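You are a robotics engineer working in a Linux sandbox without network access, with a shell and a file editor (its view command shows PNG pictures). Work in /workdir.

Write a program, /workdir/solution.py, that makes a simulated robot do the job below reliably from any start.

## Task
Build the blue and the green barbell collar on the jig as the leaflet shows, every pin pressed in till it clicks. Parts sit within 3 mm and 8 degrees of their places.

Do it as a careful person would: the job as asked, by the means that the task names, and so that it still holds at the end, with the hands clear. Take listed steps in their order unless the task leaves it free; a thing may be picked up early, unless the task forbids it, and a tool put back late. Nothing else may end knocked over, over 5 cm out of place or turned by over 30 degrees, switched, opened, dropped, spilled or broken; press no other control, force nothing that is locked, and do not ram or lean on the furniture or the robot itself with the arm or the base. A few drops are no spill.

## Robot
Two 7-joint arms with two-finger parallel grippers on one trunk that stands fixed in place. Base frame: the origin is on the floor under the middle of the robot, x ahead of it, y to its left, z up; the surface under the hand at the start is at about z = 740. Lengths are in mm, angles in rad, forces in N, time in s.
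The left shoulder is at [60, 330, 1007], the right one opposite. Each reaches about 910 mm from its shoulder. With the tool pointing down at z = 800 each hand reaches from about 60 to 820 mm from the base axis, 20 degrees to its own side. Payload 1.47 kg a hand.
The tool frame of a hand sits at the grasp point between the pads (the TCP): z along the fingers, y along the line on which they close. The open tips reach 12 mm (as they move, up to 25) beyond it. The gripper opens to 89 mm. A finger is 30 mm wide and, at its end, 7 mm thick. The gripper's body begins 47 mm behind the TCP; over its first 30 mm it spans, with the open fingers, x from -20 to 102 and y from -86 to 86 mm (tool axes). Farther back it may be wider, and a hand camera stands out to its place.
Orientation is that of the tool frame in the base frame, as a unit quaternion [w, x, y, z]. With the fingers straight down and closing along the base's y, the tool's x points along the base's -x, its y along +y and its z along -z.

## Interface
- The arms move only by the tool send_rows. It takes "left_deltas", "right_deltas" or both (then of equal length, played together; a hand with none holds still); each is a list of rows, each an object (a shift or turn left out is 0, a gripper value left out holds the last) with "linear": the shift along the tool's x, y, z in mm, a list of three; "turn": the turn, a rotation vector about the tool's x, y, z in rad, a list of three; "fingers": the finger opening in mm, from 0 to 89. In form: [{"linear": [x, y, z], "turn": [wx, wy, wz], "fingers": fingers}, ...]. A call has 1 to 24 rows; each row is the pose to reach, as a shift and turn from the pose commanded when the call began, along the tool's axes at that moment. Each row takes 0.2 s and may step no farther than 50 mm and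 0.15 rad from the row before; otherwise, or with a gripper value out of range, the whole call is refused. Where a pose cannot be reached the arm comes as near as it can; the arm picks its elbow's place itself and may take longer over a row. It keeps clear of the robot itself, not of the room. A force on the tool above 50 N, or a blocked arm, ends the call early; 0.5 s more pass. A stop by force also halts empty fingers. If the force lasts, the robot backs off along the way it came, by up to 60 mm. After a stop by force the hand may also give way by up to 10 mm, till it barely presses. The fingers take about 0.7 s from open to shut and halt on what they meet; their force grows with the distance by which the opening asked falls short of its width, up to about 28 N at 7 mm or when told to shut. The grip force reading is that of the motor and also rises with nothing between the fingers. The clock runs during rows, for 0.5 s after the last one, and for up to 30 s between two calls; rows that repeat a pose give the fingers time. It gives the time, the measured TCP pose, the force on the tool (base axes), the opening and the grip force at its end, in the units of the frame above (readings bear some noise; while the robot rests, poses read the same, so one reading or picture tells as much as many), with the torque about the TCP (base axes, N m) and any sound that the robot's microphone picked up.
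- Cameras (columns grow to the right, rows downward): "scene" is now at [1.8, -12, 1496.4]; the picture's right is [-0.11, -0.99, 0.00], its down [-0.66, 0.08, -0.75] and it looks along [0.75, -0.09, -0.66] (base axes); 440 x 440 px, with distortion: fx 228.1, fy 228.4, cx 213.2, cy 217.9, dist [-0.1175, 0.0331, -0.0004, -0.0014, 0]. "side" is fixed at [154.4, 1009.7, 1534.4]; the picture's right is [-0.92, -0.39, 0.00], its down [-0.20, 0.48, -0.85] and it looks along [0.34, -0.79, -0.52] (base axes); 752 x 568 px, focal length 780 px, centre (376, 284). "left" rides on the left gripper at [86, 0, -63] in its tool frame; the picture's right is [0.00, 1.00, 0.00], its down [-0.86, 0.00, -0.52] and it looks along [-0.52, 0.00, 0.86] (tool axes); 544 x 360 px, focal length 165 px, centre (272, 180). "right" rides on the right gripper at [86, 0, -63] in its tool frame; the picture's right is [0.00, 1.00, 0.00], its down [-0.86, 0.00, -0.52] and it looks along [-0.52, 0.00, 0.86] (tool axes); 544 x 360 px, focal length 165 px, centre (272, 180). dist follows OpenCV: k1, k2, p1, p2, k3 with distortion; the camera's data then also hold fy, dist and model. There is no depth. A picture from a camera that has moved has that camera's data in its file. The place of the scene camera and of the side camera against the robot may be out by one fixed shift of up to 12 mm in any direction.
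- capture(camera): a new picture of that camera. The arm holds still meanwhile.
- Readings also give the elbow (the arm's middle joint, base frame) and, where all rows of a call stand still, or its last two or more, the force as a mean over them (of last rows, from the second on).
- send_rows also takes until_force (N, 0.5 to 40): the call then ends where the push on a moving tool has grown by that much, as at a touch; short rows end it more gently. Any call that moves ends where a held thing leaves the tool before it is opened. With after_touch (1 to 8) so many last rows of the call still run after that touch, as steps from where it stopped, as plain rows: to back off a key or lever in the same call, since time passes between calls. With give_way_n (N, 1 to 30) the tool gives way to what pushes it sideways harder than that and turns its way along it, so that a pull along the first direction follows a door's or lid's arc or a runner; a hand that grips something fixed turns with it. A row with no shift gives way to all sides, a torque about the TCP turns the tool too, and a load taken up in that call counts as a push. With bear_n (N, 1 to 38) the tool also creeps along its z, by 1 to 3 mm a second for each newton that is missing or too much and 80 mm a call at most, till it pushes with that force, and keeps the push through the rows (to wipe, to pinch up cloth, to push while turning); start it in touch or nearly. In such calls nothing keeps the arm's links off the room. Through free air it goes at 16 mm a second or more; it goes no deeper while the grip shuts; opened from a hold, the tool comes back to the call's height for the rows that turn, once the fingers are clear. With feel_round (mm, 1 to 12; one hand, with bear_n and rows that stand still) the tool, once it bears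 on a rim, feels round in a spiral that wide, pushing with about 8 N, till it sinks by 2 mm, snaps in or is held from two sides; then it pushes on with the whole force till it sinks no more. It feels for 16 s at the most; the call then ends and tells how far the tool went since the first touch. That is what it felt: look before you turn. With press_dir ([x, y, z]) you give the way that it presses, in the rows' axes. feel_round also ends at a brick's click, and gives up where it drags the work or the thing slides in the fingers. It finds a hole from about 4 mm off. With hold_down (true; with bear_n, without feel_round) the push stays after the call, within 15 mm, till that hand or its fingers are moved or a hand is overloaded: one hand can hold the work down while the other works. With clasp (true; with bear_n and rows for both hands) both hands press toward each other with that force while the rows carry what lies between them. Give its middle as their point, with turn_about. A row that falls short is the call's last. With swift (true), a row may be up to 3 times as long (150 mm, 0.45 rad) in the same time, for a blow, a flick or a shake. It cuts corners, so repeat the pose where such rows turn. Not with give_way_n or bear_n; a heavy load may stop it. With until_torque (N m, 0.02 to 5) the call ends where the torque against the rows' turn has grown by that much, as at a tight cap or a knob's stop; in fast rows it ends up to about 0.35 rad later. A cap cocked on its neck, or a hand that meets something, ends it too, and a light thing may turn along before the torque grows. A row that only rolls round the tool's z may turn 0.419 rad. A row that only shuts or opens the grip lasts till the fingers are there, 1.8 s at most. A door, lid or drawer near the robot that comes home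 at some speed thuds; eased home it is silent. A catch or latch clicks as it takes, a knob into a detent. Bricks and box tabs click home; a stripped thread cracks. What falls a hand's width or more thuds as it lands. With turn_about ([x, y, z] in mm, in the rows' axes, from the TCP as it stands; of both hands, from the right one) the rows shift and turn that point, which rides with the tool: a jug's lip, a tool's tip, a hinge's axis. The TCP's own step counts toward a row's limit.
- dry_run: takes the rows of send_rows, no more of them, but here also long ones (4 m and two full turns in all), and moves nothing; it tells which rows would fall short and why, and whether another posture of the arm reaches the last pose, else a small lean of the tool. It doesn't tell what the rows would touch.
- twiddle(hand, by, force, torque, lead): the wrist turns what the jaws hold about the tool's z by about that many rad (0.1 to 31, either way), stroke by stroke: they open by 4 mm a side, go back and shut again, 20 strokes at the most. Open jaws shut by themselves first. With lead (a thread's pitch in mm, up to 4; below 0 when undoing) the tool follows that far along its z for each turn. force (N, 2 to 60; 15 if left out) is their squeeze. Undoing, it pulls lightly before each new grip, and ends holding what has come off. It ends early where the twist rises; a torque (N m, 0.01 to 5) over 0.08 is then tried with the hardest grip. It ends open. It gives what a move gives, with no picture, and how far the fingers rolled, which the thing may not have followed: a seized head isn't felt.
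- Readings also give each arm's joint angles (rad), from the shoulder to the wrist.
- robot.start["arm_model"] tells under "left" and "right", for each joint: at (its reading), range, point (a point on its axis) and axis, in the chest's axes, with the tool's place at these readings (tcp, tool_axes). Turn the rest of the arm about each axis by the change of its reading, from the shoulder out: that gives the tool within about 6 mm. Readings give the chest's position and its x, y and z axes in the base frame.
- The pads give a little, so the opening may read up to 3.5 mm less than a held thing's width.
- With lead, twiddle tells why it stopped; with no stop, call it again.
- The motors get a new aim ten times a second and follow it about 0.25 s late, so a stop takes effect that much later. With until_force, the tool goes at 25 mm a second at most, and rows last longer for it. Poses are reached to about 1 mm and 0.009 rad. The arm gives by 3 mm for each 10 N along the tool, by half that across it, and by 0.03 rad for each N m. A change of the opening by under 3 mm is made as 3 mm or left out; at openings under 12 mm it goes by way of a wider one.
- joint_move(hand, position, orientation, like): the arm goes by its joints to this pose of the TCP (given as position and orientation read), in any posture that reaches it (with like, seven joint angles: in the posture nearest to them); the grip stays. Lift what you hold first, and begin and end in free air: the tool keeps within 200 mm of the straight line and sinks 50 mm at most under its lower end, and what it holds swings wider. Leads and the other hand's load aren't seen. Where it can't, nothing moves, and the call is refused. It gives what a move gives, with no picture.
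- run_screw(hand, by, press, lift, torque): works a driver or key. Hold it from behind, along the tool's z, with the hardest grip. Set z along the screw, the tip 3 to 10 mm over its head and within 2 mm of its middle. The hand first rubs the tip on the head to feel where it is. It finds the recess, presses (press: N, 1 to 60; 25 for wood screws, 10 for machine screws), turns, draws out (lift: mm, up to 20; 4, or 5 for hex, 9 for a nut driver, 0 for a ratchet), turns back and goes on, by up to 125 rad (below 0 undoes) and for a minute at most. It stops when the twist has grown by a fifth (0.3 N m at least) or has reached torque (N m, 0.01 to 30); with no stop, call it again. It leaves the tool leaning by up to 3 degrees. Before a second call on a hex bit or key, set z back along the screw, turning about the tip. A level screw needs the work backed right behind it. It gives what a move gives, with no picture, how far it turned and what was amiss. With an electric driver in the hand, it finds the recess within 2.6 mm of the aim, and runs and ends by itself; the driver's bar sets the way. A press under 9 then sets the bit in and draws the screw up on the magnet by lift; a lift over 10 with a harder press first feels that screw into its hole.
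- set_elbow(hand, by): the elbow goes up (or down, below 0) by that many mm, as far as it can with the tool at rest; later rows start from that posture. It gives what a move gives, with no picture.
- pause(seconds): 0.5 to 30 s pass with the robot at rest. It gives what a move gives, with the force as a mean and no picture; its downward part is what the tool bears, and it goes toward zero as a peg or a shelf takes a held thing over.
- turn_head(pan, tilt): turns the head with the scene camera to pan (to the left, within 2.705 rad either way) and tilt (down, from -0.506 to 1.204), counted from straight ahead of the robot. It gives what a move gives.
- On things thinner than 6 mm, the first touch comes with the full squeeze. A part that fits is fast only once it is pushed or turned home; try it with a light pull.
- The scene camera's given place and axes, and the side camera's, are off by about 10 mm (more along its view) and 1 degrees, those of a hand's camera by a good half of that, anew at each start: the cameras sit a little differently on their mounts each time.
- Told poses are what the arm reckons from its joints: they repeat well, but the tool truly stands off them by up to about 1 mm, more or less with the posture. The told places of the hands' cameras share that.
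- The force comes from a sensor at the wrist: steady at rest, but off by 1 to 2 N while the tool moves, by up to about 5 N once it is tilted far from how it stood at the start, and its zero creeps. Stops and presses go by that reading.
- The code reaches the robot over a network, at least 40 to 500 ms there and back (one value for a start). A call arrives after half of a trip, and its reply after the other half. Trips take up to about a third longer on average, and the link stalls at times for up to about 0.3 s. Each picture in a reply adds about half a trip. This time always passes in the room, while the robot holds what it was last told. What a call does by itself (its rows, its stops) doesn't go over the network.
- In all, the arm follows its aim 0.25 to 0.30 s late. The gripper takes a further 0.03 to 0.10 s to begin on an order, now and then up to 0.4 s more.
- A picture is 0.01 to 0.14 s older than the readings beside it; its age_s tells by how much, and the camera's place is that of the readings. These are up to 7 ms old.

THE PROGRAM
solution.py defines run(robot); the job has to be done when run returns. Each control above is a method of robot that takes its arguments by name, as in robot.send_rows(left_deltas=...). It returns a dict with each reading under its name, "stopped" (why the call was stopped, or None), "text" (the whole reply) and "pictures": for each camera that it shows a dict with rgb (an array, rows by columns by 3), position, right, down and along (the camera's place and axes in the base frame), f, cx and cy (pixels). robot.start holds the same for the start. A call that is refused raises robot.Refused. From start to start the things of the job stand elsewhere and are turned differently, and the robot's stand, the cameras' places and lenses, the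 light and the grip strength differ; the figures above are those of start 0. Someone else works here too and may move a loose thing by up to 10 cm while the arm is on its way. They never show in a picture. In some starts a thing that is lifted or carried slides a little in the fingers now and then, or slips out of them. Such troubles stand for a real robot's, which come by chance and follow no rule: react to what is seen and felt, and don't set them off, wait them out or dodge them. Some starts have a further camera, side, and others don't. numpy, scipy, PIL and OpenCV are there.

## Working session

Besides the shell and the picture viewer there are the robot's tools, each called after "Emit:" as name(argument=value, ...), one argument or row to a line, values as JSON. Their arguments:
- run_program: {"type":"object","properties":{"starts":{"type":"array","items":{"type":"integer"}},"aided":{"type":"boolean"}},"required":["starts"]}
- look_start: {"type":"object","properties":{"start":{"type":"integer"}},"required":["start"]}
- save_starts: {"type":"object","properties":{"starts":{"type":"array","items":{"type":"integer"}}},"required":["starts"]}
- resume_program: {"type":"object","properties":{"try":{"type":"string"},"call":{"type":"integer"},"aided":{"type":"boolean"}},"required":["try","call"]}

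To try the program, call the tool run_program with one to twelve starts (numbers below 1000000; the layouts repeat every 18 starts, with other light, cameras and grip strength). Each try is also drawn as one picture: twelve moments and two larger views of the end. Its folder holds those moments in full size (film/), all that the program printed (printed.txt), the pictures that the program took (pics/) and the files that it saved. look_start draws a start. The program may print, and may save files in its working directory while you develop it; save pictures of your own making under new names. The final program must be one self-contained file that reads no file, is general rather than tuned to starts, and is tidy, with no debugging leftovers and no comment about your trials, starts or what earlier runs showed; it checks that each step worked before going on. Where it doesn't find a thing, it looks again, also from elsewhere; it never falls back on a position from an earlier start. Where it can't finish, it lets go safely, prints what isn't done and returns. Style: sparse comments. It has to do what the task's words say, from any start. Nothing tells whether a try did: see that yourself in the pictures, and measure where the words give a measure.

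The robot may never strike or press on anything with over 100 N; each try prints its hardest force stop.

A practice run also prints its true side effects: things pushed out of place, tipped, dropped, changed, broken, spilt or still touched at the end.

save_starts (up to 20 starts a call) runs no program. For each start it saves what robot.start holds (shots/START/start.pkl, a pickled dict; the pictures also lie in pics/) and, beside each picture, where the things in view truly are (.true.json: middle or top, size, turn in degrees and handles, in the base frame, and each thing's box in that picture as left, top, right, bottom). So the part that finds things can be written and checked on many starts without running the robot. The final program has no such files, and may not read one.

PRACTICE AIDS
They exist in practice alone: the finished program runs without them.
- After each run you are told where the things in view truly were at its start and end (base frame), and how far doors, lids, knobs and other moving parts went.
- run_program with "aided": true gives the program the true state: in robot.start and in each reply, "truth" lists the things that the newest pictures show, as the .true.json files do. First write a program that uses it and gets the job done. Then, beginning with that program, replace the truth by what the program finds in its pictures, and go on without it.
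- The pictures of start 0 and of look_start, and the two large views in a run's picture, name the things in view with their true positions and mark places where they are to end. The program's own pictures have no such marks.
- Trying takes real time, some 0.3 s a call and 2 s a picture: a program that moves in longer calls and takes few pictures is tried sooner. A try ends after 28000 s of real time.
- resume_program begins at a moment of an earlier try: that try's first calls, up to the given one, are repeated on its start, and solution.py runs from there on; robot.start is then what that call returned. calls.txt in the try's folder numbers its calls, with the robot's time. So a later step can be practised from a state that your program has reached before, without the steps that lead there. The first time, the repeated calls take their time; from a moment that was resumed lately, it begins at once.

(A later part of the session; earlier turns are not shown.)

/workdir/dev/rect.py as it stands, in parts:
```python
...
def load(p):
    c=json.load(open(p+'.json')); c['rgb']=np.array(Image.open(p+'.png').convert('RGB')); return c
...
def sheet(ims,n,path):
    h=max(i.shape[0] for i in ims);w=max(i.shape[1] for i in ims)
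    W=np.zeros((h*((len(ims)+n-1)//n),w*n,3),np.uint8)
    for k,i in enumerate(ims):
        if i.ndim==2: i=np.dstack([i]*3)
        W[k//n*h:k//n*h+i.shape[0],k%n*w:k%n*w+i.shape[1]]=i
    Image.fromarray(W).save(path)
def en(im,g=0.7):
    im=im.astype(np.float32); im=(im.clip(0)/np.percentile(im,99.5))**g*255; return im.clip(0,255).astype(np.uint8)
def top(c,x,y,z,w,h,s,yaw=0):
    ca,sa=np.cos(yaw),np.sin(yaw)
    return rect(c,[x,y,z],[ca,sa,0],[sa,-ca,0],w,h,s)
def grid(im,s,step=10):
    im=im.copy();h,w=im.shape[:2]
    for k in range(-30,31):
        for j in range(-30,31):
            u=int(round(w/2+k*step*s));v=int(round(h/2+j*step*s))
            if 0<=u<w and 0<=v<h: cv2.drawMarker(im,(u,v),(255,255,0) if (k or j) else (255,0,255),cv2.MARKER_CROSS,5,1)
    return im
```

View /workdir/v/a.png

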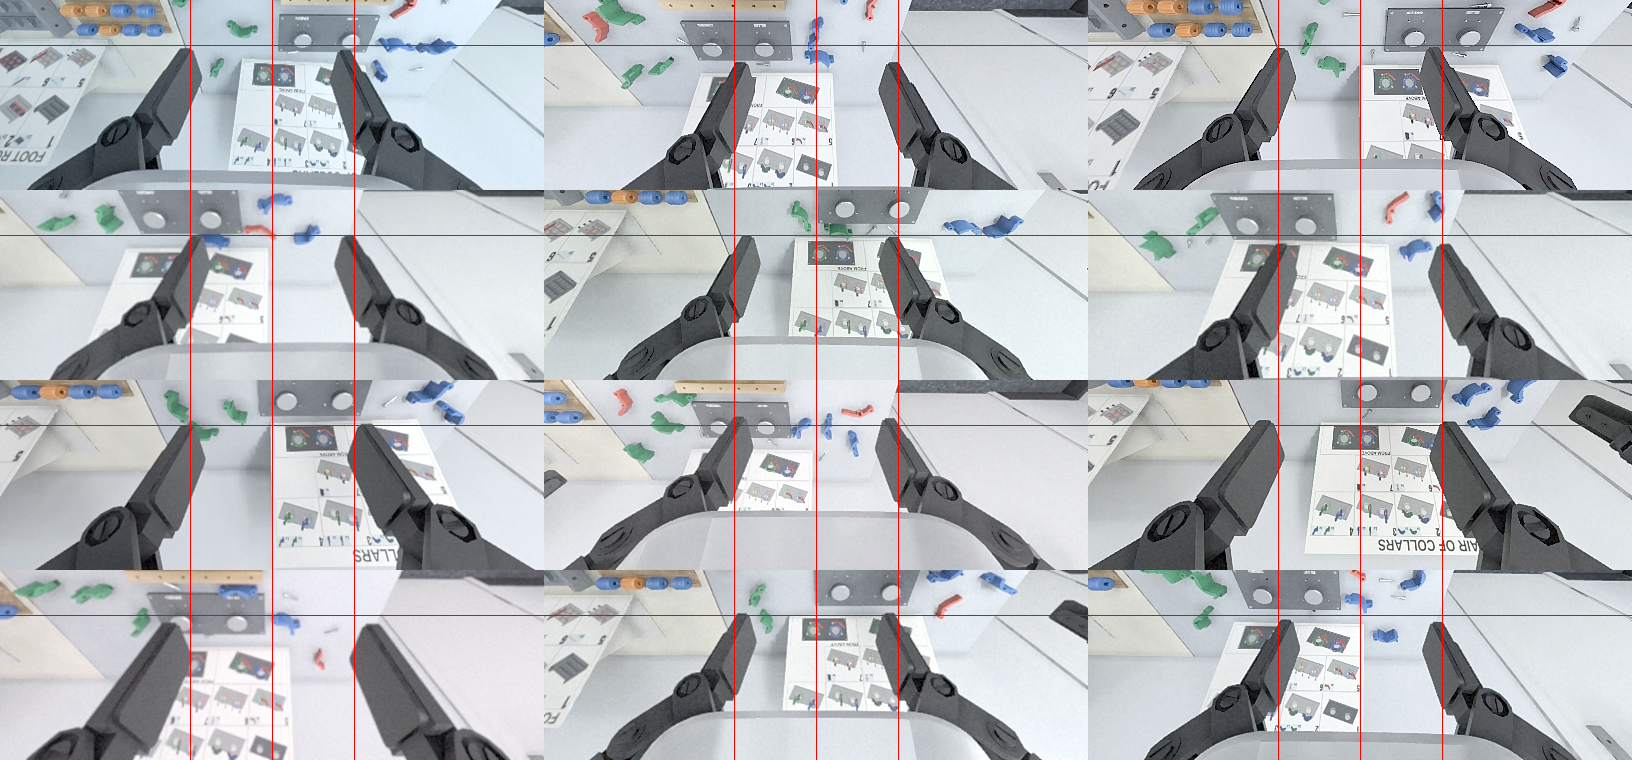

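```bash
cd /workdir; cat > dev/base.py <<'E'
import numpy as np, pickle, time
from scipy.spatial.transform import Rotation as Rot
def qR(q): return Rot.from_quat([q[1],q[2],q[3],q[0]]).as_matrix()
def rv(v): return Rot.from_rotvec(v).as_matrix()
DOWN=np.diag([-1.,1,-1])
CAM=np.array([86,0,-63.])
def Rz(a): return rv([0,0,a])
def Ry(a): return rv([0,a,0])
def Rx(a): return rv([a,0,0])
class Bot:
    def __init__(s,robot):
        s.r=robot; s.last=robot.start; s.shots=[]; s.log=[]
        s.cmd={h:s.pose(h) for h in ('left','right')}
    def pose(s,h): return np.array(s.last[h+'_position'],float),qR(s.last[h+'_orientation'])
    def go(s,h,p=None,R=None,f=None,step=45,ang=0.14,hold=0,say=False,**kw):
        p0,R0=s.cmd[h]
        p=p0 if p is None else np.array(p,float)
        if R is None: R=R0
        while True:
            p0,R0=s.cmd[h]
            d=R0.T@(p-p0); w=Rot.from_matrix(R0.T@R).as_rotvec()
            n=max(1,int(np.ceil(max(np.linalg.norm(d)/step,np.linalg.norm(w)/ang))))
            rows=[]
            m=min(n,24-hold)
            for i in list(range(1,m+1))+[m]*hold:
                r={'linear':(d*i/n).tolist(),'turn':(w*i/n).tolist()}
                if f is not None: r['fingers']=f
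                rows.append(r)
            s.last=s.r.send_rows(**{h+'_deltas':rows},**kw)
            s.cmd[h]=(p0+R0@d*m/n,R0@rv(w*m/n))
            pm,Rm=s.pose(h)
            s.log.append((h,s.cmd[h],kw,{k:v for k,v in s.last.items() if k not in('pictures','truth')}))
            if say: print(h,'cmd',np.round(s.cmd[h][0],1),'err',np.round(pm-s.cmd[h][0],1),np.round(Rot.from_matrix(Rm@s.cmd[h][1].T).as_rotvec()*1000),'F',s.last[h+'_force'],'gap',s.last[h+'_finger_gap'],s.last[h+'_grip_force'],s.last['clock'])
            if s.last['stopped']:
                print('STOP',s.last['stopped']); s.cmd[h]=s.pose(h); break
            if np.linalg.norm(pm-s.cmd[h][0])>20: print('SHORT'); s.cmd[h]=s.pose(h); break
            if n==m: break
        return s.last
    def cap(s,c,tag=''):
        r=s.r.capture(camera=c)
        s.shots.append((tag,c,{**s.last,**r})); return r
    def save(s,n='shots.pkl'): pickle.dump(s.shots,open(n,'wb')); pickle.dump(s.log,open('log.pkl','wb'))
E
cat > dev/e3.py <<'E'
def run(robot):
    b=Bot(robot); h='right'
    b.go('left',[430,400,1000],DOWN,say=1)
    b.go(h,[500,-170,900],DOWN,say=1)
    for i in range(3): b.go(h,say=1)
    for d in ([0.3,0,0],[0.3,0,0],[0.3,0,0],[0,0.5,0],[0,0.5,0],[0,-1,0],[0,0,1],[0,0,-2],[5,0,0],[-5,0,0],[0,30,0],[0,-30,0],[0,30,0],[0,-30,0]):
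        b.go(h,b.cmd[h][0]+d,say=1)
    b.go(h,hold=5,say=1)
    b.go(h,[560,-200,830],DOWN,say=1)
    for f in (89,70,50,30,20,12,0):
        b.go(h,[560,-200,775],f=f,hold=3,say=1)
        b.cap(h,f'fing{f}')
        b.go(h,[560,-200,745],until_force=3,step=3,say=1)
        if f in (89,0): print(b.last['text'])
        b.go(h,hold=2,say=1)
    b.go(h,[560,-200,775],f=89,hold=3,say=1)
    b.go(h,[560,-200,850],say=1)
    c=(642,-250)
    for yaw in (0,-1.57,-3.14):
        Rr=Rz(yaw)@DOWN
        for off in ((-20,0),(-80,0),(-30,60),(-30,-60)):
            cam=np.array([c[0],c[1],865])+Rz(yaw)@np.array([off[0],off[1],0])
            t=cam-Rr@CAM
            b.go(h,t,Rr,say=1); b.cap(h,f'hinge_{yaw}_{off}')
    b.go(h,[560,-200,900],Rz(-1.57)@DOWN,say=1)
    for yaw,cam,tilt in ((-1.57,(620,0,880),0),(-1.57,(520,0,880),0),(-3.14,(680,-70,880),0),(-3.14,(580,-70,880),0),(-1.57,(600,-100,880),0),(-0.7,(560,0,880),0),(0,(560,-70,900),0),(0,(500,-70,880),.4),(0,(580,20,880),.4),(0,(580,-70,920),-.4)):
        Rr=Rz(yaw)@Ry(-tilt)@DOWN
        b.go(h,np.array(cam)-Rr@CAM,Rr,say=1); b.cap(h,f'cal')
    b.go(h,[450,-300,950],DOWN,say=1)
    print(robot.dry_run(right_deltas=[{'linear':[-200,0,0]},{'linear':[-400,0,100]}]))
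    b.save()
E
cat dev/base.py dev/e3.py > solution.py
```

```text
(no output)
```

Emit:
run_program(
  starts=[0],
)

```text
start 0: the program ran to its end; ended at 105 s after 98 calls; force stops 0; side effects: none; picture: runs/005_start0/film.png
truly, at the start (base frame, mm): hinge jaw middle [818.0, 207.0, 760.0], turned 21.0 degrees; catch jaw middle [693.0, 207.0, 760.0], turned -18.0 degrees; lever jaw middle [698.0, 326.0, 760.0], turned 49.0 degrees; locking lever middle [558.0, 187.0, 750.0], turned -180.0 degrees; rubber pad middle [487.0, 112.0, 760.0], turned 0.0 degrees; rubber pad middle [487.0, 66.0, 760.0], turned 0.0 degrees; rubber pad middle [487.0, 20.0, 760.0], turned 0.0 degrees; hinge jaw middle [642.0, -250.0, 760.0], turned -105.0 degrees; catch jaw middle [804.0, -348.0, 760.0], turned 36.0 degrees; lever jaw middle [535.0, -384.0, 760.0], turned 61.0 degrees; locking lever middle [452.0, -265.0, 750.0], turned -88.0 degrees; rubber pad middle [487.0, -26.0, 760.0], turned 0.0 degrees; rubber pad middle [487.0, -72.0, 760.0], turned 0.0 degrees; rubber pad middle [487.0, -118.0, 760.0], turned 0.0 degrees; hinge pin middle [819.0, 336.0, 745.0], turned -69.0 degrees; hinge pin middle [441.0, -53.0, 745.0], turned 131.0 degrees
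truly, at the end (base frame, mm): hinge jaw middle [818.0, 207.0, 760.0], turned 21.0 degrees; catch jaw middle [693.0, 207.0, 760.0], turned -18.0 degrees; lever jaw middle [698.0, 326.0, 760.0], turned 49.0 degrees; locking lever middle [558.0, 187.0, 750.0], turned -180.0 degrees; rubber pad middle [487.0, 112.0, 760.0], turned 0.0 degrees; rubber pad middle [487.0, 66.0, 760.0], turned 0.0 degrees; rubber pad middle [487.0, 20.0, 760.0], turned 0.0 degrees; hinge jaw middle [642.0, -250.0, 760.0], turned -105.0 degrees; catch jaw middle [804.0, -348.0, 760.0], turned 36.0 degrees; lever jaw middle [535.0, -384.0, 760.0], turned 61.0 degrees; locking lever middle [452.0, -265.0, 750.0], turned -88.0 degrees; rubber pad middle [487.0, -26.0, 760.0], turned 0.0 degrees; rubber pad middle [487.0, -72.0, 760.0], turned 0.0 degrees; rubber pad middle [487.0, -118.0, 760.0], turned 0.0 degrees; hinge pin middle [819.0, 336.0, 745.0], turned -69.0 degrees; hinge pin middle [441.0, -53.0, 745.0], turned 131.0 degrees
 err [-0.2 -0.6  0.4] [ 1. -4. -4.] F [0.2, 0.0, -0.1] gap 88.9 0.0 65.0
right cmd [ 642. -256.  802.] err [ 0.2 -1.1  0.2] [ 0. -3. -4.] F [0.0, -0.4, -0.2] gap 88.9 0.1 66.1
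right cmd [ 702. -306.  802.] err [ 0.5  0.5 -0.2] [ 3.  0. -1.] F [0.3, 0.5, 0.0] gap 88.9 0.1 67.3
right cmd [ 582. -306.  802.] err [ 0.2  0.  -0.3] [ 1. -4. -2.] F [0.3, 0.0, -0.1] gap 88.9 0.1 68.8
right cmd [ 576.  -250.1  802. ] err [-0.  -0.4 -0.5] [ 2. -4. -2.] F [0.1, 0.0, 0.0] gap 88.9 0.0 71.9
right cmd [ 636. -250.  802.] err [-0.3 -0.1 -0.6] [ 2. -2.  2.] F [0.1, 0.1, -0.2] gap 88.9 0.1 73.1
right cmd [ 586.1 -310.1  802. ] err [0.1 0.1 0.2] [ 4. -4.  4.] F [0.2, 0.1, 0.0] gap 88.9 0.0 74.2
right cmd [ 585.9 -190.1  802. ] err [ 0.4 -0.5 -0.5] [ 0. -4.  0.] F [0.2, -0.2, 0.1] gap 88.9 0.1 75.5
right cmd [ 560. -200.  900.] err [-0.3 -0.1 -0.3] [0. 0. 6.] F [0.1, 0.1, -0.3] gap 88.9 0.1 78.7
right cmd [620.1 -86.  817. ] err [ 0.8 -0.8  1.1] [3. 0. 2.] F [0.2, -0.1, -0.2] gap 88.9 0.0 80.9
right cmd [520.1 -86.  817. ] err [0.6 0.4 0.5] [-0.  0.  2.] F [0.2, -0.1, 0.0] gap 88.9 0.0 83.0
right cmd [594.  -70.1 817. ] err [ 0.7 -0.1 -0.1] [-0.  4. -2.] F [0.0, -0.1, 0.1] gap 88.9 0.0 86.2
right cmd [494.  -70.1 817. ] err [ 0.7 -0.3  0.5] [ 2. -4.  2.] F [0.0, -0.3, 0.1] gap 88.9 0.0 87.5
right cmd [ 600.1 -186.   817. ] err [ 0.8 -0.   0.3] [-3. -0.  2.] F [0.0, -0.5, 0.1] gap 88.9 0.1 90.7
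right cmd [625.8 -55.4 817. ] err [-0.2 -0.7  0.3] [-2.  1. -2.] F [0.1, -0.1, -0.1] gap 88.9 0.0 93.6
right cmd [646. -70. 837.] err [ 0.8 -0.9  0.2] [-2. -4. -0.] F [0.0, 0.0, -0.3] gap 88.9 0.1 95.5
right cmd [603.7 -70.  855.5] err [-0.1 -0.5 -0.1] [ 0. -1. -2.] F [0.2, 0.1, 0.1] gap 88.9 0.1 97.0
right cmd [683.7  20.  855.5] err [-0.4 -0.2 -0.5] [-2.  1. -2.] F [0.3, 0.1, 0.2] gap 88.9 0.1 98.5
right cmd [634.7 -70.  828.5] err [-1.7 -2.5 -0.1] [ 1. -6. -4.] F [0.2, 0.3, -0.2] gap 88.9 0.1 101.0
right cmd [ 450. -300.  950.] err [ 0.3 -0.1  0. ] [ 0. -2.  2.] F [0.1, 0.0, -0.2] gap 88.9 0.1 104.6
{'stopped': None, 'text': 'right hand would fall short: row 2 (row 2: the arm is stretched; short by 90.0 mm and 0.0 rad; no clear posture reaches the last pose from here; it does with the tool turned by [0.0, -0.524, 0.0] rad about the base axes)', 'right hand would fall short': 'row 2 (row 2: the arm is stretched; short by 90.0 mm and 0.0 rad; no clear posture reaches the last pose from here; it does with the tool turned by [0.0, -0.524, 0.0] rad about the base axes)', 'pictures': {}}
```

```bash
cd /workdir; cat runs/005_start0/printed.txt | grep -v "^left\|^chest\|^head" | cut -c1-700 | sed 's/right cmd//; s/  */ /g'
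```

```text
 [ 500. -170. 900.] err [-0.7 -0.3 0.6] [0. 2. 0.] F [0.0, 0.3, 0.0] gap 88.9 0.1 3.6
 [ 500. -170. 900.] err [-0.6 -0.6 0.6] [0. 0. 0.] F [0.0, 0.0, 0.0] gap 88.9 0.1 4.4
 [ 500. -170. 900.] err [-0.4 -0.7 -0.3] [-0. 0. -2.] F [-0.1, 0.1, 0.0] gap 88.9 0.2 5.2
 [ 500. -170. 900.] err [-0.4 -0.6 -0.2] [0. 0. 0.] F [0.1, 0.0, -0.2] gap 88.9 0.0 6.1
 [ 500.3 -170. 900. ] err [-0.6 -0.6 -0.2] [0. 0. 0.] F [0.0, 0.1, 0.0] gap 88.9 0.0 6.9
 [ 500.6 -170. 900. ] err [-1. -0.6 -0.2] [0. 0. 0.] F [-0.1, 0.1, 0.0] gap 88.9 0.1 7.7
 [ 500.9 -170. 900. ] err [-0.2 -0.8 -0.3] [0. 0. 0.] F [0.0, -0.1, -0.1] gap 88.9 0.1 8.5
 [ 500.9 -169.5 900. ] err [-0. -0.4 -0.2] [-0. 0. -2.] F [0.2, 0.0, -0.1] gap 88.9 0.1 9.3
 [ 500.9 -169. 900. ] err [-0.1 -0.9 -0.2] [0. 0. 0.] F [0.0, 0.1, 0.1] gap 88.9 0.1 10.2
 [ 500.9 -170. 900. ] err [-0.1 0.2 -0.2] [0. 0. 0.] F [0.0, 0.1, -0.2] gap 88.9 0.1 11.0
 [ 500.9 -170. 901. ] err [-0.2 -1. -0.3] [0. 0. 0.] F [-0.1, 0.1, -0.1] gap 88.9 0.1 11.8
 [ 500.9 -170. 899. ] err [-0.4 -0.8 0.5] [-0. 0. -2.] F [0.0, 0.0, -0.1] gap 88.9 0.3 12.7
 [ 505.9 -170. 899. ] err [-0.6 -0.5 -0.7] [-0. 0. -2.] F [-0.1, 0.2, -0.1] gap 88.9 0.1 13.5
 [ 500.9 -170. 899. ] err [-0.8 -0.7 -0.5] [-0. 0. -2.] F [0.1, 0.1, 0.0] gap 88.9 0.1 14.3
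 [ 500.9 -140. 899. ] err [-0.1 -0.8 -0.1] [-2. 0. -4.] F [0.4, -0.1, 0.3] gap 88.9 0.1 15.1
 [ 500.9 -170. 899. ] err [-1.2 -0.3 -0.4] [2. 0. 2.] F [-0.1, 0.3, -0.2] gap 88.9 0.1 16.0
 [ 500.9 -140. 899. ] err [-0.5 -0.8 0.3] [-2. 0. -2.] F [0.3, -0.1, -0.1] gap 88.9 0.0 16.8
 [ 500.9 -170. 899. ] err [-1. -0.2 0.1] [0. 0. 0.] F [0.1, -0.1, -0.1] gap 88.9 0.0 17.8
 [ 500.9 -170. 899. ] err [-0.7 -0.3 0. ] [0. 0. 0.] F [0.0, -0.1, -0.3] gap 88.9 0.2 19.6
 [ 560. -200. 830.] err [-0.3 -0.7 -0.7] [-2. 2. -2.] F [0.1, -0.2, -0.3] gap 88.9 0.0 21.0
 [ 560. -200. 775.] err [-0.6 -0.1 0.2] [0. 0. 0.] F [-0.1, 0.0, -0.3] gap 88.9 0.0 22.6
 [ 560. -200. 745.] err [-0.5 -1.3 7.3] [-0. 0. -2.] F [0.1, 0.0, -0.1] gap 88.9 0.1 25.2
STOP stopped in row 9 (right hand): the force on the tool changed by as much as was asked; the commanded pose now lies on the row's line, as far along as the tool got
clock: 25.2
right_position: [559.5, -201.3, 752.3]
right_orientation: [0.0, 0.001, 1.0, 0.0]
right_force: [0.1, 0.0, -0.1]
right_wrist_torque: [-0.01, 0.01, 0.0]
right_finger_gap: 88.9
right_grip_force: 0.1
right_joint angles: [0.485, 0.506, -0.236, 2.054, 0.201, 0.6, -3.028]
right_elbow: [231.1, -254.1, 1238.0]
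right joints allow a turn about the tool's z of: [6.283, -0.873]
stopped in row 9 (right hand): the force on the tool changed by as much as was asked; the commanded pose now lies on the row's line, as far along as the tool got
 [ 559.5 -201.3 752.3] err [-0.2 0.4 0. ] [0. 0. 2.] F [0.0, -0.1, 0.2] gap 88.9 0.5 26.4
 [ 560. -200. 775.] err [ 0.4 1.1 -0.1] [0. 2. 2.] F [0.0, -0.1, -0.1] gap 69.8 0.0 27.9
 [ 560. -200. 745.] err [ 0.5 0.6 13.6] [0. 2. 2.] F [0.1, -0.3, 0.2] gap 69.8 0.1 30.0
STOP stopped in row 7 (right hand): the force on the tool changed by as much as was asked; the commanded pose now lies on the row's line, as far along as the tool got
 [ 560.5 -199.4 758.6] err [0. 0.1 0. ] [0. 0. 0.] F [0.1, -0.4, 0.3] gap 69.8 0.0 31.3
 [ 560. -200. 775.] err [-0.8 0.1 0.1] [0. 0. 0.] F [0.1, -0.1, -0.1] gap 49.9 0.0 32.7
 [ 560. -200. 745.] err [-0.1 -0.2 17.8] [0. 0. 0.] F [0.2, -0.3, 0.0] gap 49.9 0.1 34.6
STOP stopped in row 6 (right hand): the force on the tool changed by as much as was asked; the commanded pose now lies on the row's line, as far along as the tool got
 [ 559.9 -200.2 762.8] err [-0.1 0.1 0. ] [-0. -0. -2.] F [0.2, -0.2, 0.2] gap 49.9 0.1 35.8
 [ 560. -200. 775.] err [-0.6 0.3 0.1] [-0. -0. -2.] F [0.0, -0.2, -0.3] gap 30.0 0.0 37.2
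 [ 560. -200. 745.] err [-0.1 0.5 20. ] [0. 0. 0.] F [0.0, -0.3, 0.2] gap 30.0 0.1 39.0
STOP stopped in row 5 (right hand): the force on the tool changed by as much as was asked; the commanded pose now lies on the row's line, as far along as the tool got
 [ 559.9 -199.5 765. ] err [0. 0. 0.] [-0. -0. -2.] F [0.0, -0.1, 0.0] gap 30.0 0.0 40.2
 [ 560. -200. 775.] err [-0.4 0. -0.4] [-0. -0. -2.] F [0.3, -0.2, 0.0] gap 19.9 0.2 41.9
 [ 560. -200. 745.] err [-0.3 0.4 20.2] [0. 0. 0.] F [0.2, -0.3, 0.2] gap 19.9 0.0 43.8
STOP stopped in row 5 (right hand): the force on the tool changed by as much as was asked; the commanded pose now lies on the row's line, as far along as the tool got
 [ 559.7 -199.6 765.2] err [ 0.1 -0.1 0. ] [-0. -0. -2.] F [0.3, -0.4, -0.2] gap 19.9 0.0 45.0
 [ 560. -200. 775.] err [-0.6 -0.4 -0.3] [-0. -0. -2.] F [0.2, -0.3, -0.2] gap 12.1 0.0 46.4
 [ 560. -200. 745.] err [ 0. -0.2 20. ] [-0. -0. -2.] F [0.2, -0.1, 0.3] gap 12.1 0.0 48.2
STOP stopped in row 5 (right hand): the force on the tool changed by as much as was asked; the commanded pose now lies on the row's line, as far along as the tool got
 [ 560. -200.2 765. ] err [0. 0. 0.] [0. 0. 0.] F [0.1, -0.1, -0.1] gap 12.1 0.2 49.4
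 [ 560. -200. 775.] err [-0.1 -0.1 -0.3] [0. 0. 2.] F [0.1, -0.1, 0.0] gap 0.0 21.8 50.8
 [ 560. -200. 745.] err [ 0. 0. 19.3] [0. 0. 0.] F [0.3, -0.1, 0.2] gap 0.0 21.8 52.7
STOP stopped in row 6 (right hand): the force on the tool changed by as much as was asked; the commanded pose now lies on the row's line, as far along as the tool got
clock: 52.7
right_position: [560.0, -200.0, 764.3]
right_orientation: [-0.001, 0.001, 1.0, 0.0]
right_force: [0.3, -0.1, 0.2]
right_wrist_torque: [0.02, 0.0, 0.02]
right_finger_gap: 0.0
right_grip_force: 21.8
right_joint angles: [0.346, 0.469, -0.093, 2.053, 0.073, 0.623, -2.937]
right_elbow: [230.0, -274.0, 1245.0]
right joints allow a turn about the tool's z of: [6.283, -0.873]
stopped in row 6 (right hand): the force on the tool changed by as much as was asked; the commanded pose now lies on the row's line, as far along as the tool got
 [ 560. -200. 764.3] err [-0.1 0. 0. ] [0. 0. 0.] F [0.1, -0.2, 0.0] gap 0.0 22.3 53.9
 [ 560. -200. 775.] err [-0.1 0.1 0. ] [ 0. -2. 2.] F [0.1, -0.1, -0.2] gap 88.9 0.1 55.3
 [ 560. -200. 850.] err [-0.4 -0.1 0.2] [ 0. -2. 2.] F [0.3, 0.0, 0.0] gap 88.9 0.1 56.5
 [ 708. -250. 802.] err [-0. 1. 0.1] [2. 4. 0.] F [0.5, 0.4, 0.1] gap 88.9 0.0 57.9
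 [ 648. -250. 802.] err [ 0.2 -0.1 0.1] [-0. -2. -0.] F [0.3, 0.1, -0.3] gap 88.9 0.1 59.2
 [ 698. -190. 802.] err [ 0.3 -0. -0.1] [-2. 2. 0.] F [0.5, -0.1, 0.0] gap 88.9 0.1 60.3
 [ 698. -310. 802.] err [ 0.3 -1.4 0.8] [ 0. -0. -2.] F [0.2, -0.6, -0.1] gap 88.9 0.0 61.8
 [ 642.1 -316. 802. ] err [-0.2 -0.6 0.4] [ 1. -4. -4.] F [0.2, 0.0, -0.1] gap 88.9 0.0 65.0
 [ 642. -256. 802.] err [ 0.2 -1.1 0.2] [ 0. -3. -4.] F [0.0, -0.4, -0.2] gap 88.9 0.1 66.1
 [ 702. -306. 802.] err [ 0.5 0.5 -0.2] [ 3. 0. -1.] F [0.3, 0.5, 0.0] gap 88.9 0.1 67.3
 [ 582. -306. 802.] err [ 0.2 0. -0.3] [ 1. -4. -2.] F [0.3, 0.0, -0.1] gap 88.9 0.1 68.8
 [ 576. -250.1 802. ] err [-0. -0.4 -0.5] [ 2. -4. -2.] F [0.1, 0.0, 0.0] gap 88.9 0.0 71.9
 [ 636. -250. 802.] err [-0.3 -0.1 -0.6] [ 2. -2. 2.] F [0.1, 0.1, -0.2] gap 88.9 0.1 73.1
 [ 586.1 -310.1 802. ] err [0.1 0.1 0.2] [ 4. -4. 4.] F [0.2, 0.1, 0.0] gap 88.9 0.0 74.2
 [ 585.9 -190.1 802. ] err [ 0.4 -0.5 -0.5] [ 0. -4. 0.] F [0.2, -0.2, 0.1] gap 88.9 0.1 75.5
 [ 560. -200. 900.] err [-0.3 -0.1 -0.3] [0. 0. 6.] F [0.1, 0.1, -0.3] gap 88.9 0.1 78.7
 [620.1 -86. 817. ] err [ 0.8 -0.8 1.1] [3. 0. 2.] F [0.2, -0.1, -0.2] gap 88.9 0.0 80.9
 [520.1 -86. 817. ] err [0.6 0.4 0.5] [-0. 0. 2.] F [0.2, -0.1, 0.0] gap 88.9 0.0 83.0
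 [594. -70.1 817. ] err [ 0.7 -0.1 -0.1] [-0. 4. -2.] F [0.0, -0.1, 0.1] gap 88.9 0.0 86.2
 [494. -70.1 817. ] err [ 0.7 -0.3 0.5] [ 2. -4. 2.] F [0.0, -0.3, 0.1] gap 88.9 0.0 87.5
 [ 600.1 -186. 817. ] err [ 0.8 -0. 0.3] [-3. -0. 2.] F [0.0, -0.5, 0.1] gap 88.9 0.1 90.7
 [625.8 -55.4 817. ] err [-0.2 -0.7 0.3] [-2. 1. -2.] F [0.1, -0.1, -0.1] gap 88.9 0.0 93.6
 [646. -70. 837.] err [ 0.8 -0.9 0.2] [-2. -4. -0.] F [0.0, 0.0, -0.3] gap 88.9 0.1 95.5
 [603.7 -70. 855.5] err [-0.1 -0.5 -0.1] [ 0. -1. -2.] F [0.2, 0.1, 0.1] gap 88.9 0.1 97.0
 [683.7 20. 855.5] err [-0.4 -0.2 -0.5] [-2. 1. -2.] F [0.3, 0.1, 0.2] gap 88.9 0.1 98.5
 [634.7 -70. 828.5] err [-1.7 -2.5 -0.1] [ 1. -6. -4.] F [0.2, 0.3, -0.2] gap 88.9 0.1 101.0
 [ 450. -300. 950.] err [ 0.3 -0.1 0. ] [ 0. -2. 2.] F [0.1, 0.0, -0.2] gap 88.9 0.1 104.6
{'stopped': None, 'text': 'right hand would fall short: row 2 (row 2: the arm is stretched; short by 90.0 mm and 0.0 rad; no clear posture reaches the last pose from here; it does with the tool turned by [0.0, -0.524, 0.0] rad about the base axes)', 'right hand would fall short': 'row 2 (row 2: the arm is stretched; short by 90.0 mm and 0.0 rad; no clear posture reaches the last pose from here; it does with the tool turned by [0.0, -0.524, 0.0] rad about the base axes)', 'pictures': {}}
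```

```bash
cd /workdir; python3 - <<'E'
import sys,pickle; sys.path.insert(0,'dev')
from rect import *
from base import *
S=pickle.load(open('runs/005_start0/shots.pkl','rb'))
N=np.array([[0,1,0],[-0.8562,0,-0.5166],[-0.5166,0,0.8562]])
for t,h,r in S:
    c=r['pictures'][h];R=qR(r[h+'_orientation']);C=np.array([c['right'],c['down'],c['along']])
    Rc=C.T@N
    print(t[:12].ljust(12),np.round(Rc.T@(c['position']-np.array(r[h+'_position'])),2),np.round(Rot.from_matrix(R.T@Rc).as_rotvec()*1000,1),c['age_s'])
P=[r['pictures'][h] for t,h,r in S]
sheet([en(cv2.resize(P[i]['rgb'][150:,100:-100],None,fx=2.5,fy=2.5,interpolation=cv2.INTER_CUBIC),0.5) for i in (0,2,4,6)],2,'v/a.png')
E
```

```text
fing89       [ 86.27   0.57 -61.84] [-1.4 -0.4  1.4] 0.041
fing70       [ 86.17   0.64 -62.17] [-0.6  0.7  1.1] 0.031
fing50       [ 85.85   0.86 -61.9 ] [-0.9  0.4  1.1] 0.029
fing30       [ 86.05   0.85 -62.  ] [-1.   0.4 -0.7] 0.037
fing20       [ 86.03   1.06 -62.12] [-1.1  0.1 -0.7] 0.022
fing12       [ 85.84   0.86 -62.11] [-1.   0.2 -0.8] 0.035
fing0        [ 86.03   1.07 -62.12] [-1.1  0.1  1.2] 0.029
hinge_0_(-20 [ 8.663e+01 -2.000e-02 -6.106e+01] [ 0.8 -0.1  1.1] 0.028
hinge_0_(-80 [ 86.03   0.54 -62.4 ] [-1.3  0.9  0.5] 0.048
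hinge_0_(-30 [ 86.33   0.78 -62.12] [-2.3  0.1  0.5] 0.045
hinge_0_(-30 [ 85.93   1.24 -61.95] [-1.4  0.6 -0.3] 0.027
hinge_-1.57_ [ 8.682e+01  5.000e-02 -6.162e+01] [3.1 0.7 0.8] 0.053
hinge_-1.57_ [ 87.86   0.42 -61.8 ] [ 1.5  1.  -1. ] 0.03
hinge_-1.57_ [ 8.672e+01 -6.000e-02 -6.209e+01] [0.2 0.7 0.6] 0.027
hinge_-1.57_ [ 86.63  -0.31 -62.12] [2.3 0.7 0.1] 0.032
hinge_-3.14_ [ 86.33  -0.86 -62.11] [ 0.5 -1.9 -1. ] 0.025
hinge_-3.14_ [ 86.23  -0.65 -62.04] [ 1.  -1.4  1.3] 0.025
hinge_-3.14_ [ 8.621e+01 -7.000e-02 -6.190e+01] [ 0.1 -0.5  3.9] 0.025
hinge_-3.14_ [ 85.91  -2.02 -62.24] [ 1.6 -2.2 -1.3] 0.036
cal          [ 87.18   0.16 -61.99] [ 1.8 -1.5 -0.2] 0.023
cal          [ 86.66  -0.19 -62.13] [ 1.6  0.9 -0.8] 0.049
cal          [ 86.68  -1.14 -62.35] [ 0.5 -1.2 -1. ] 0.032
cal          [ 86.11  -0.92 -62.08] [ 1.  -3.9  0.9] 0.053
cal          [ 8.698e+01  4.000e-02 -6.262e+01] [-0.1  2.6  2.4] 0.043
cal          [ 86.5    0.66 -61.99] [0.4 0.8 0.1] 0.045
cal          [ 86.07   0.73 -62.13] [-1.4  0.2 -1.9] 0.024
cal          [ 86.52   0.28 -61.9 ] [-0.3  0.5  0.5] 0.029
cal          [ 86.03   0.72 -62.39] [-2.2  0.   0.4] 0.024
cal          [ 85.74   0.89 -62.13] [-1.6 -0.2 -0.3] 0.025
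```

View /workdir/v/a.png

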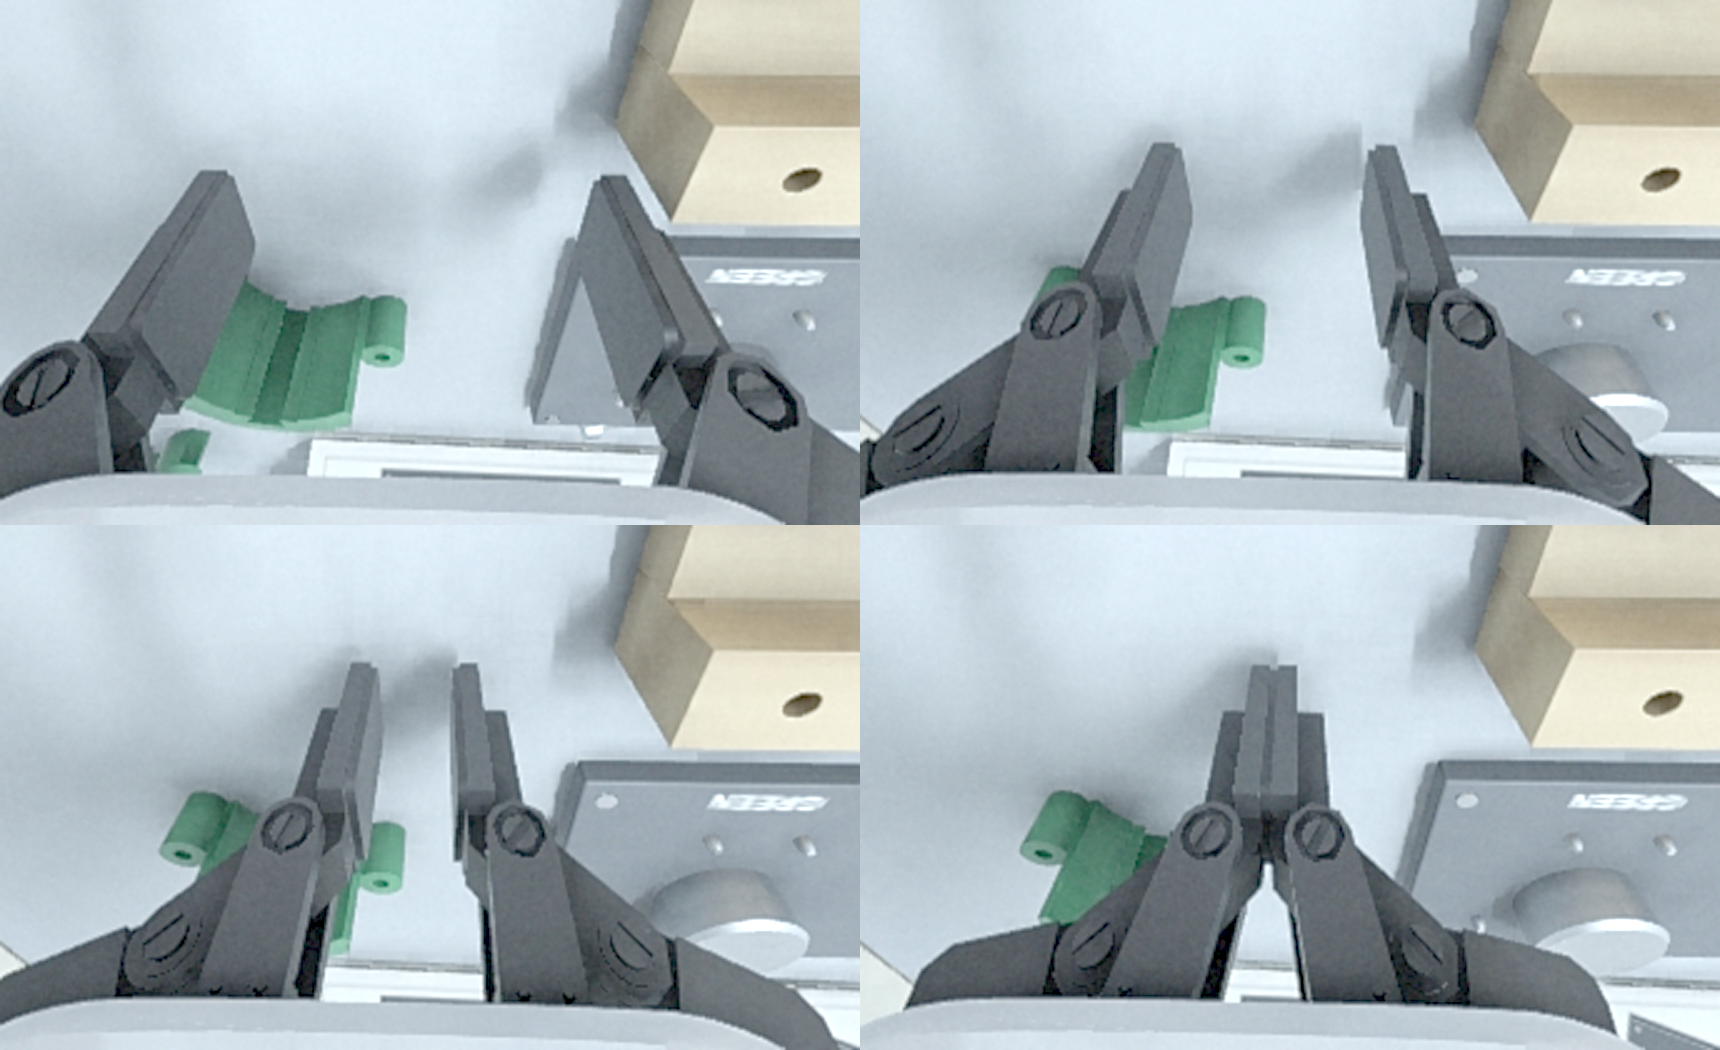

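```bash
cd /workdir; python3 - <<'E'
import sys,pickle; sys.path.insert(0,'dev')
from rect import *
from base import *
S=pickle.load(open('runs/005_start0/shots.pkl','rb'))
P=[r['pictures'][h] for t,h,r in S]
ims=[grid(en(top(P[i],600,-3,748,320,300,3,-np.pi/2)),3,20) for i in (25,27)]
ims+=[cv2.resize(grid(en(top(P[i],642,-250,780,110,110,4.5,np.radians(-105))),4.5),None,fx=1,fy=1) for i in ()]
sheet(ims,2,'v/a.png')
ims=[grid(en(top(P[i],642,-250,780,110,80,4.5,np.radians(-105))),4.5) for i in (7,8,12,16)]
sheet(ims,4,'v/b.png')
E
```

```text
(no output)
```

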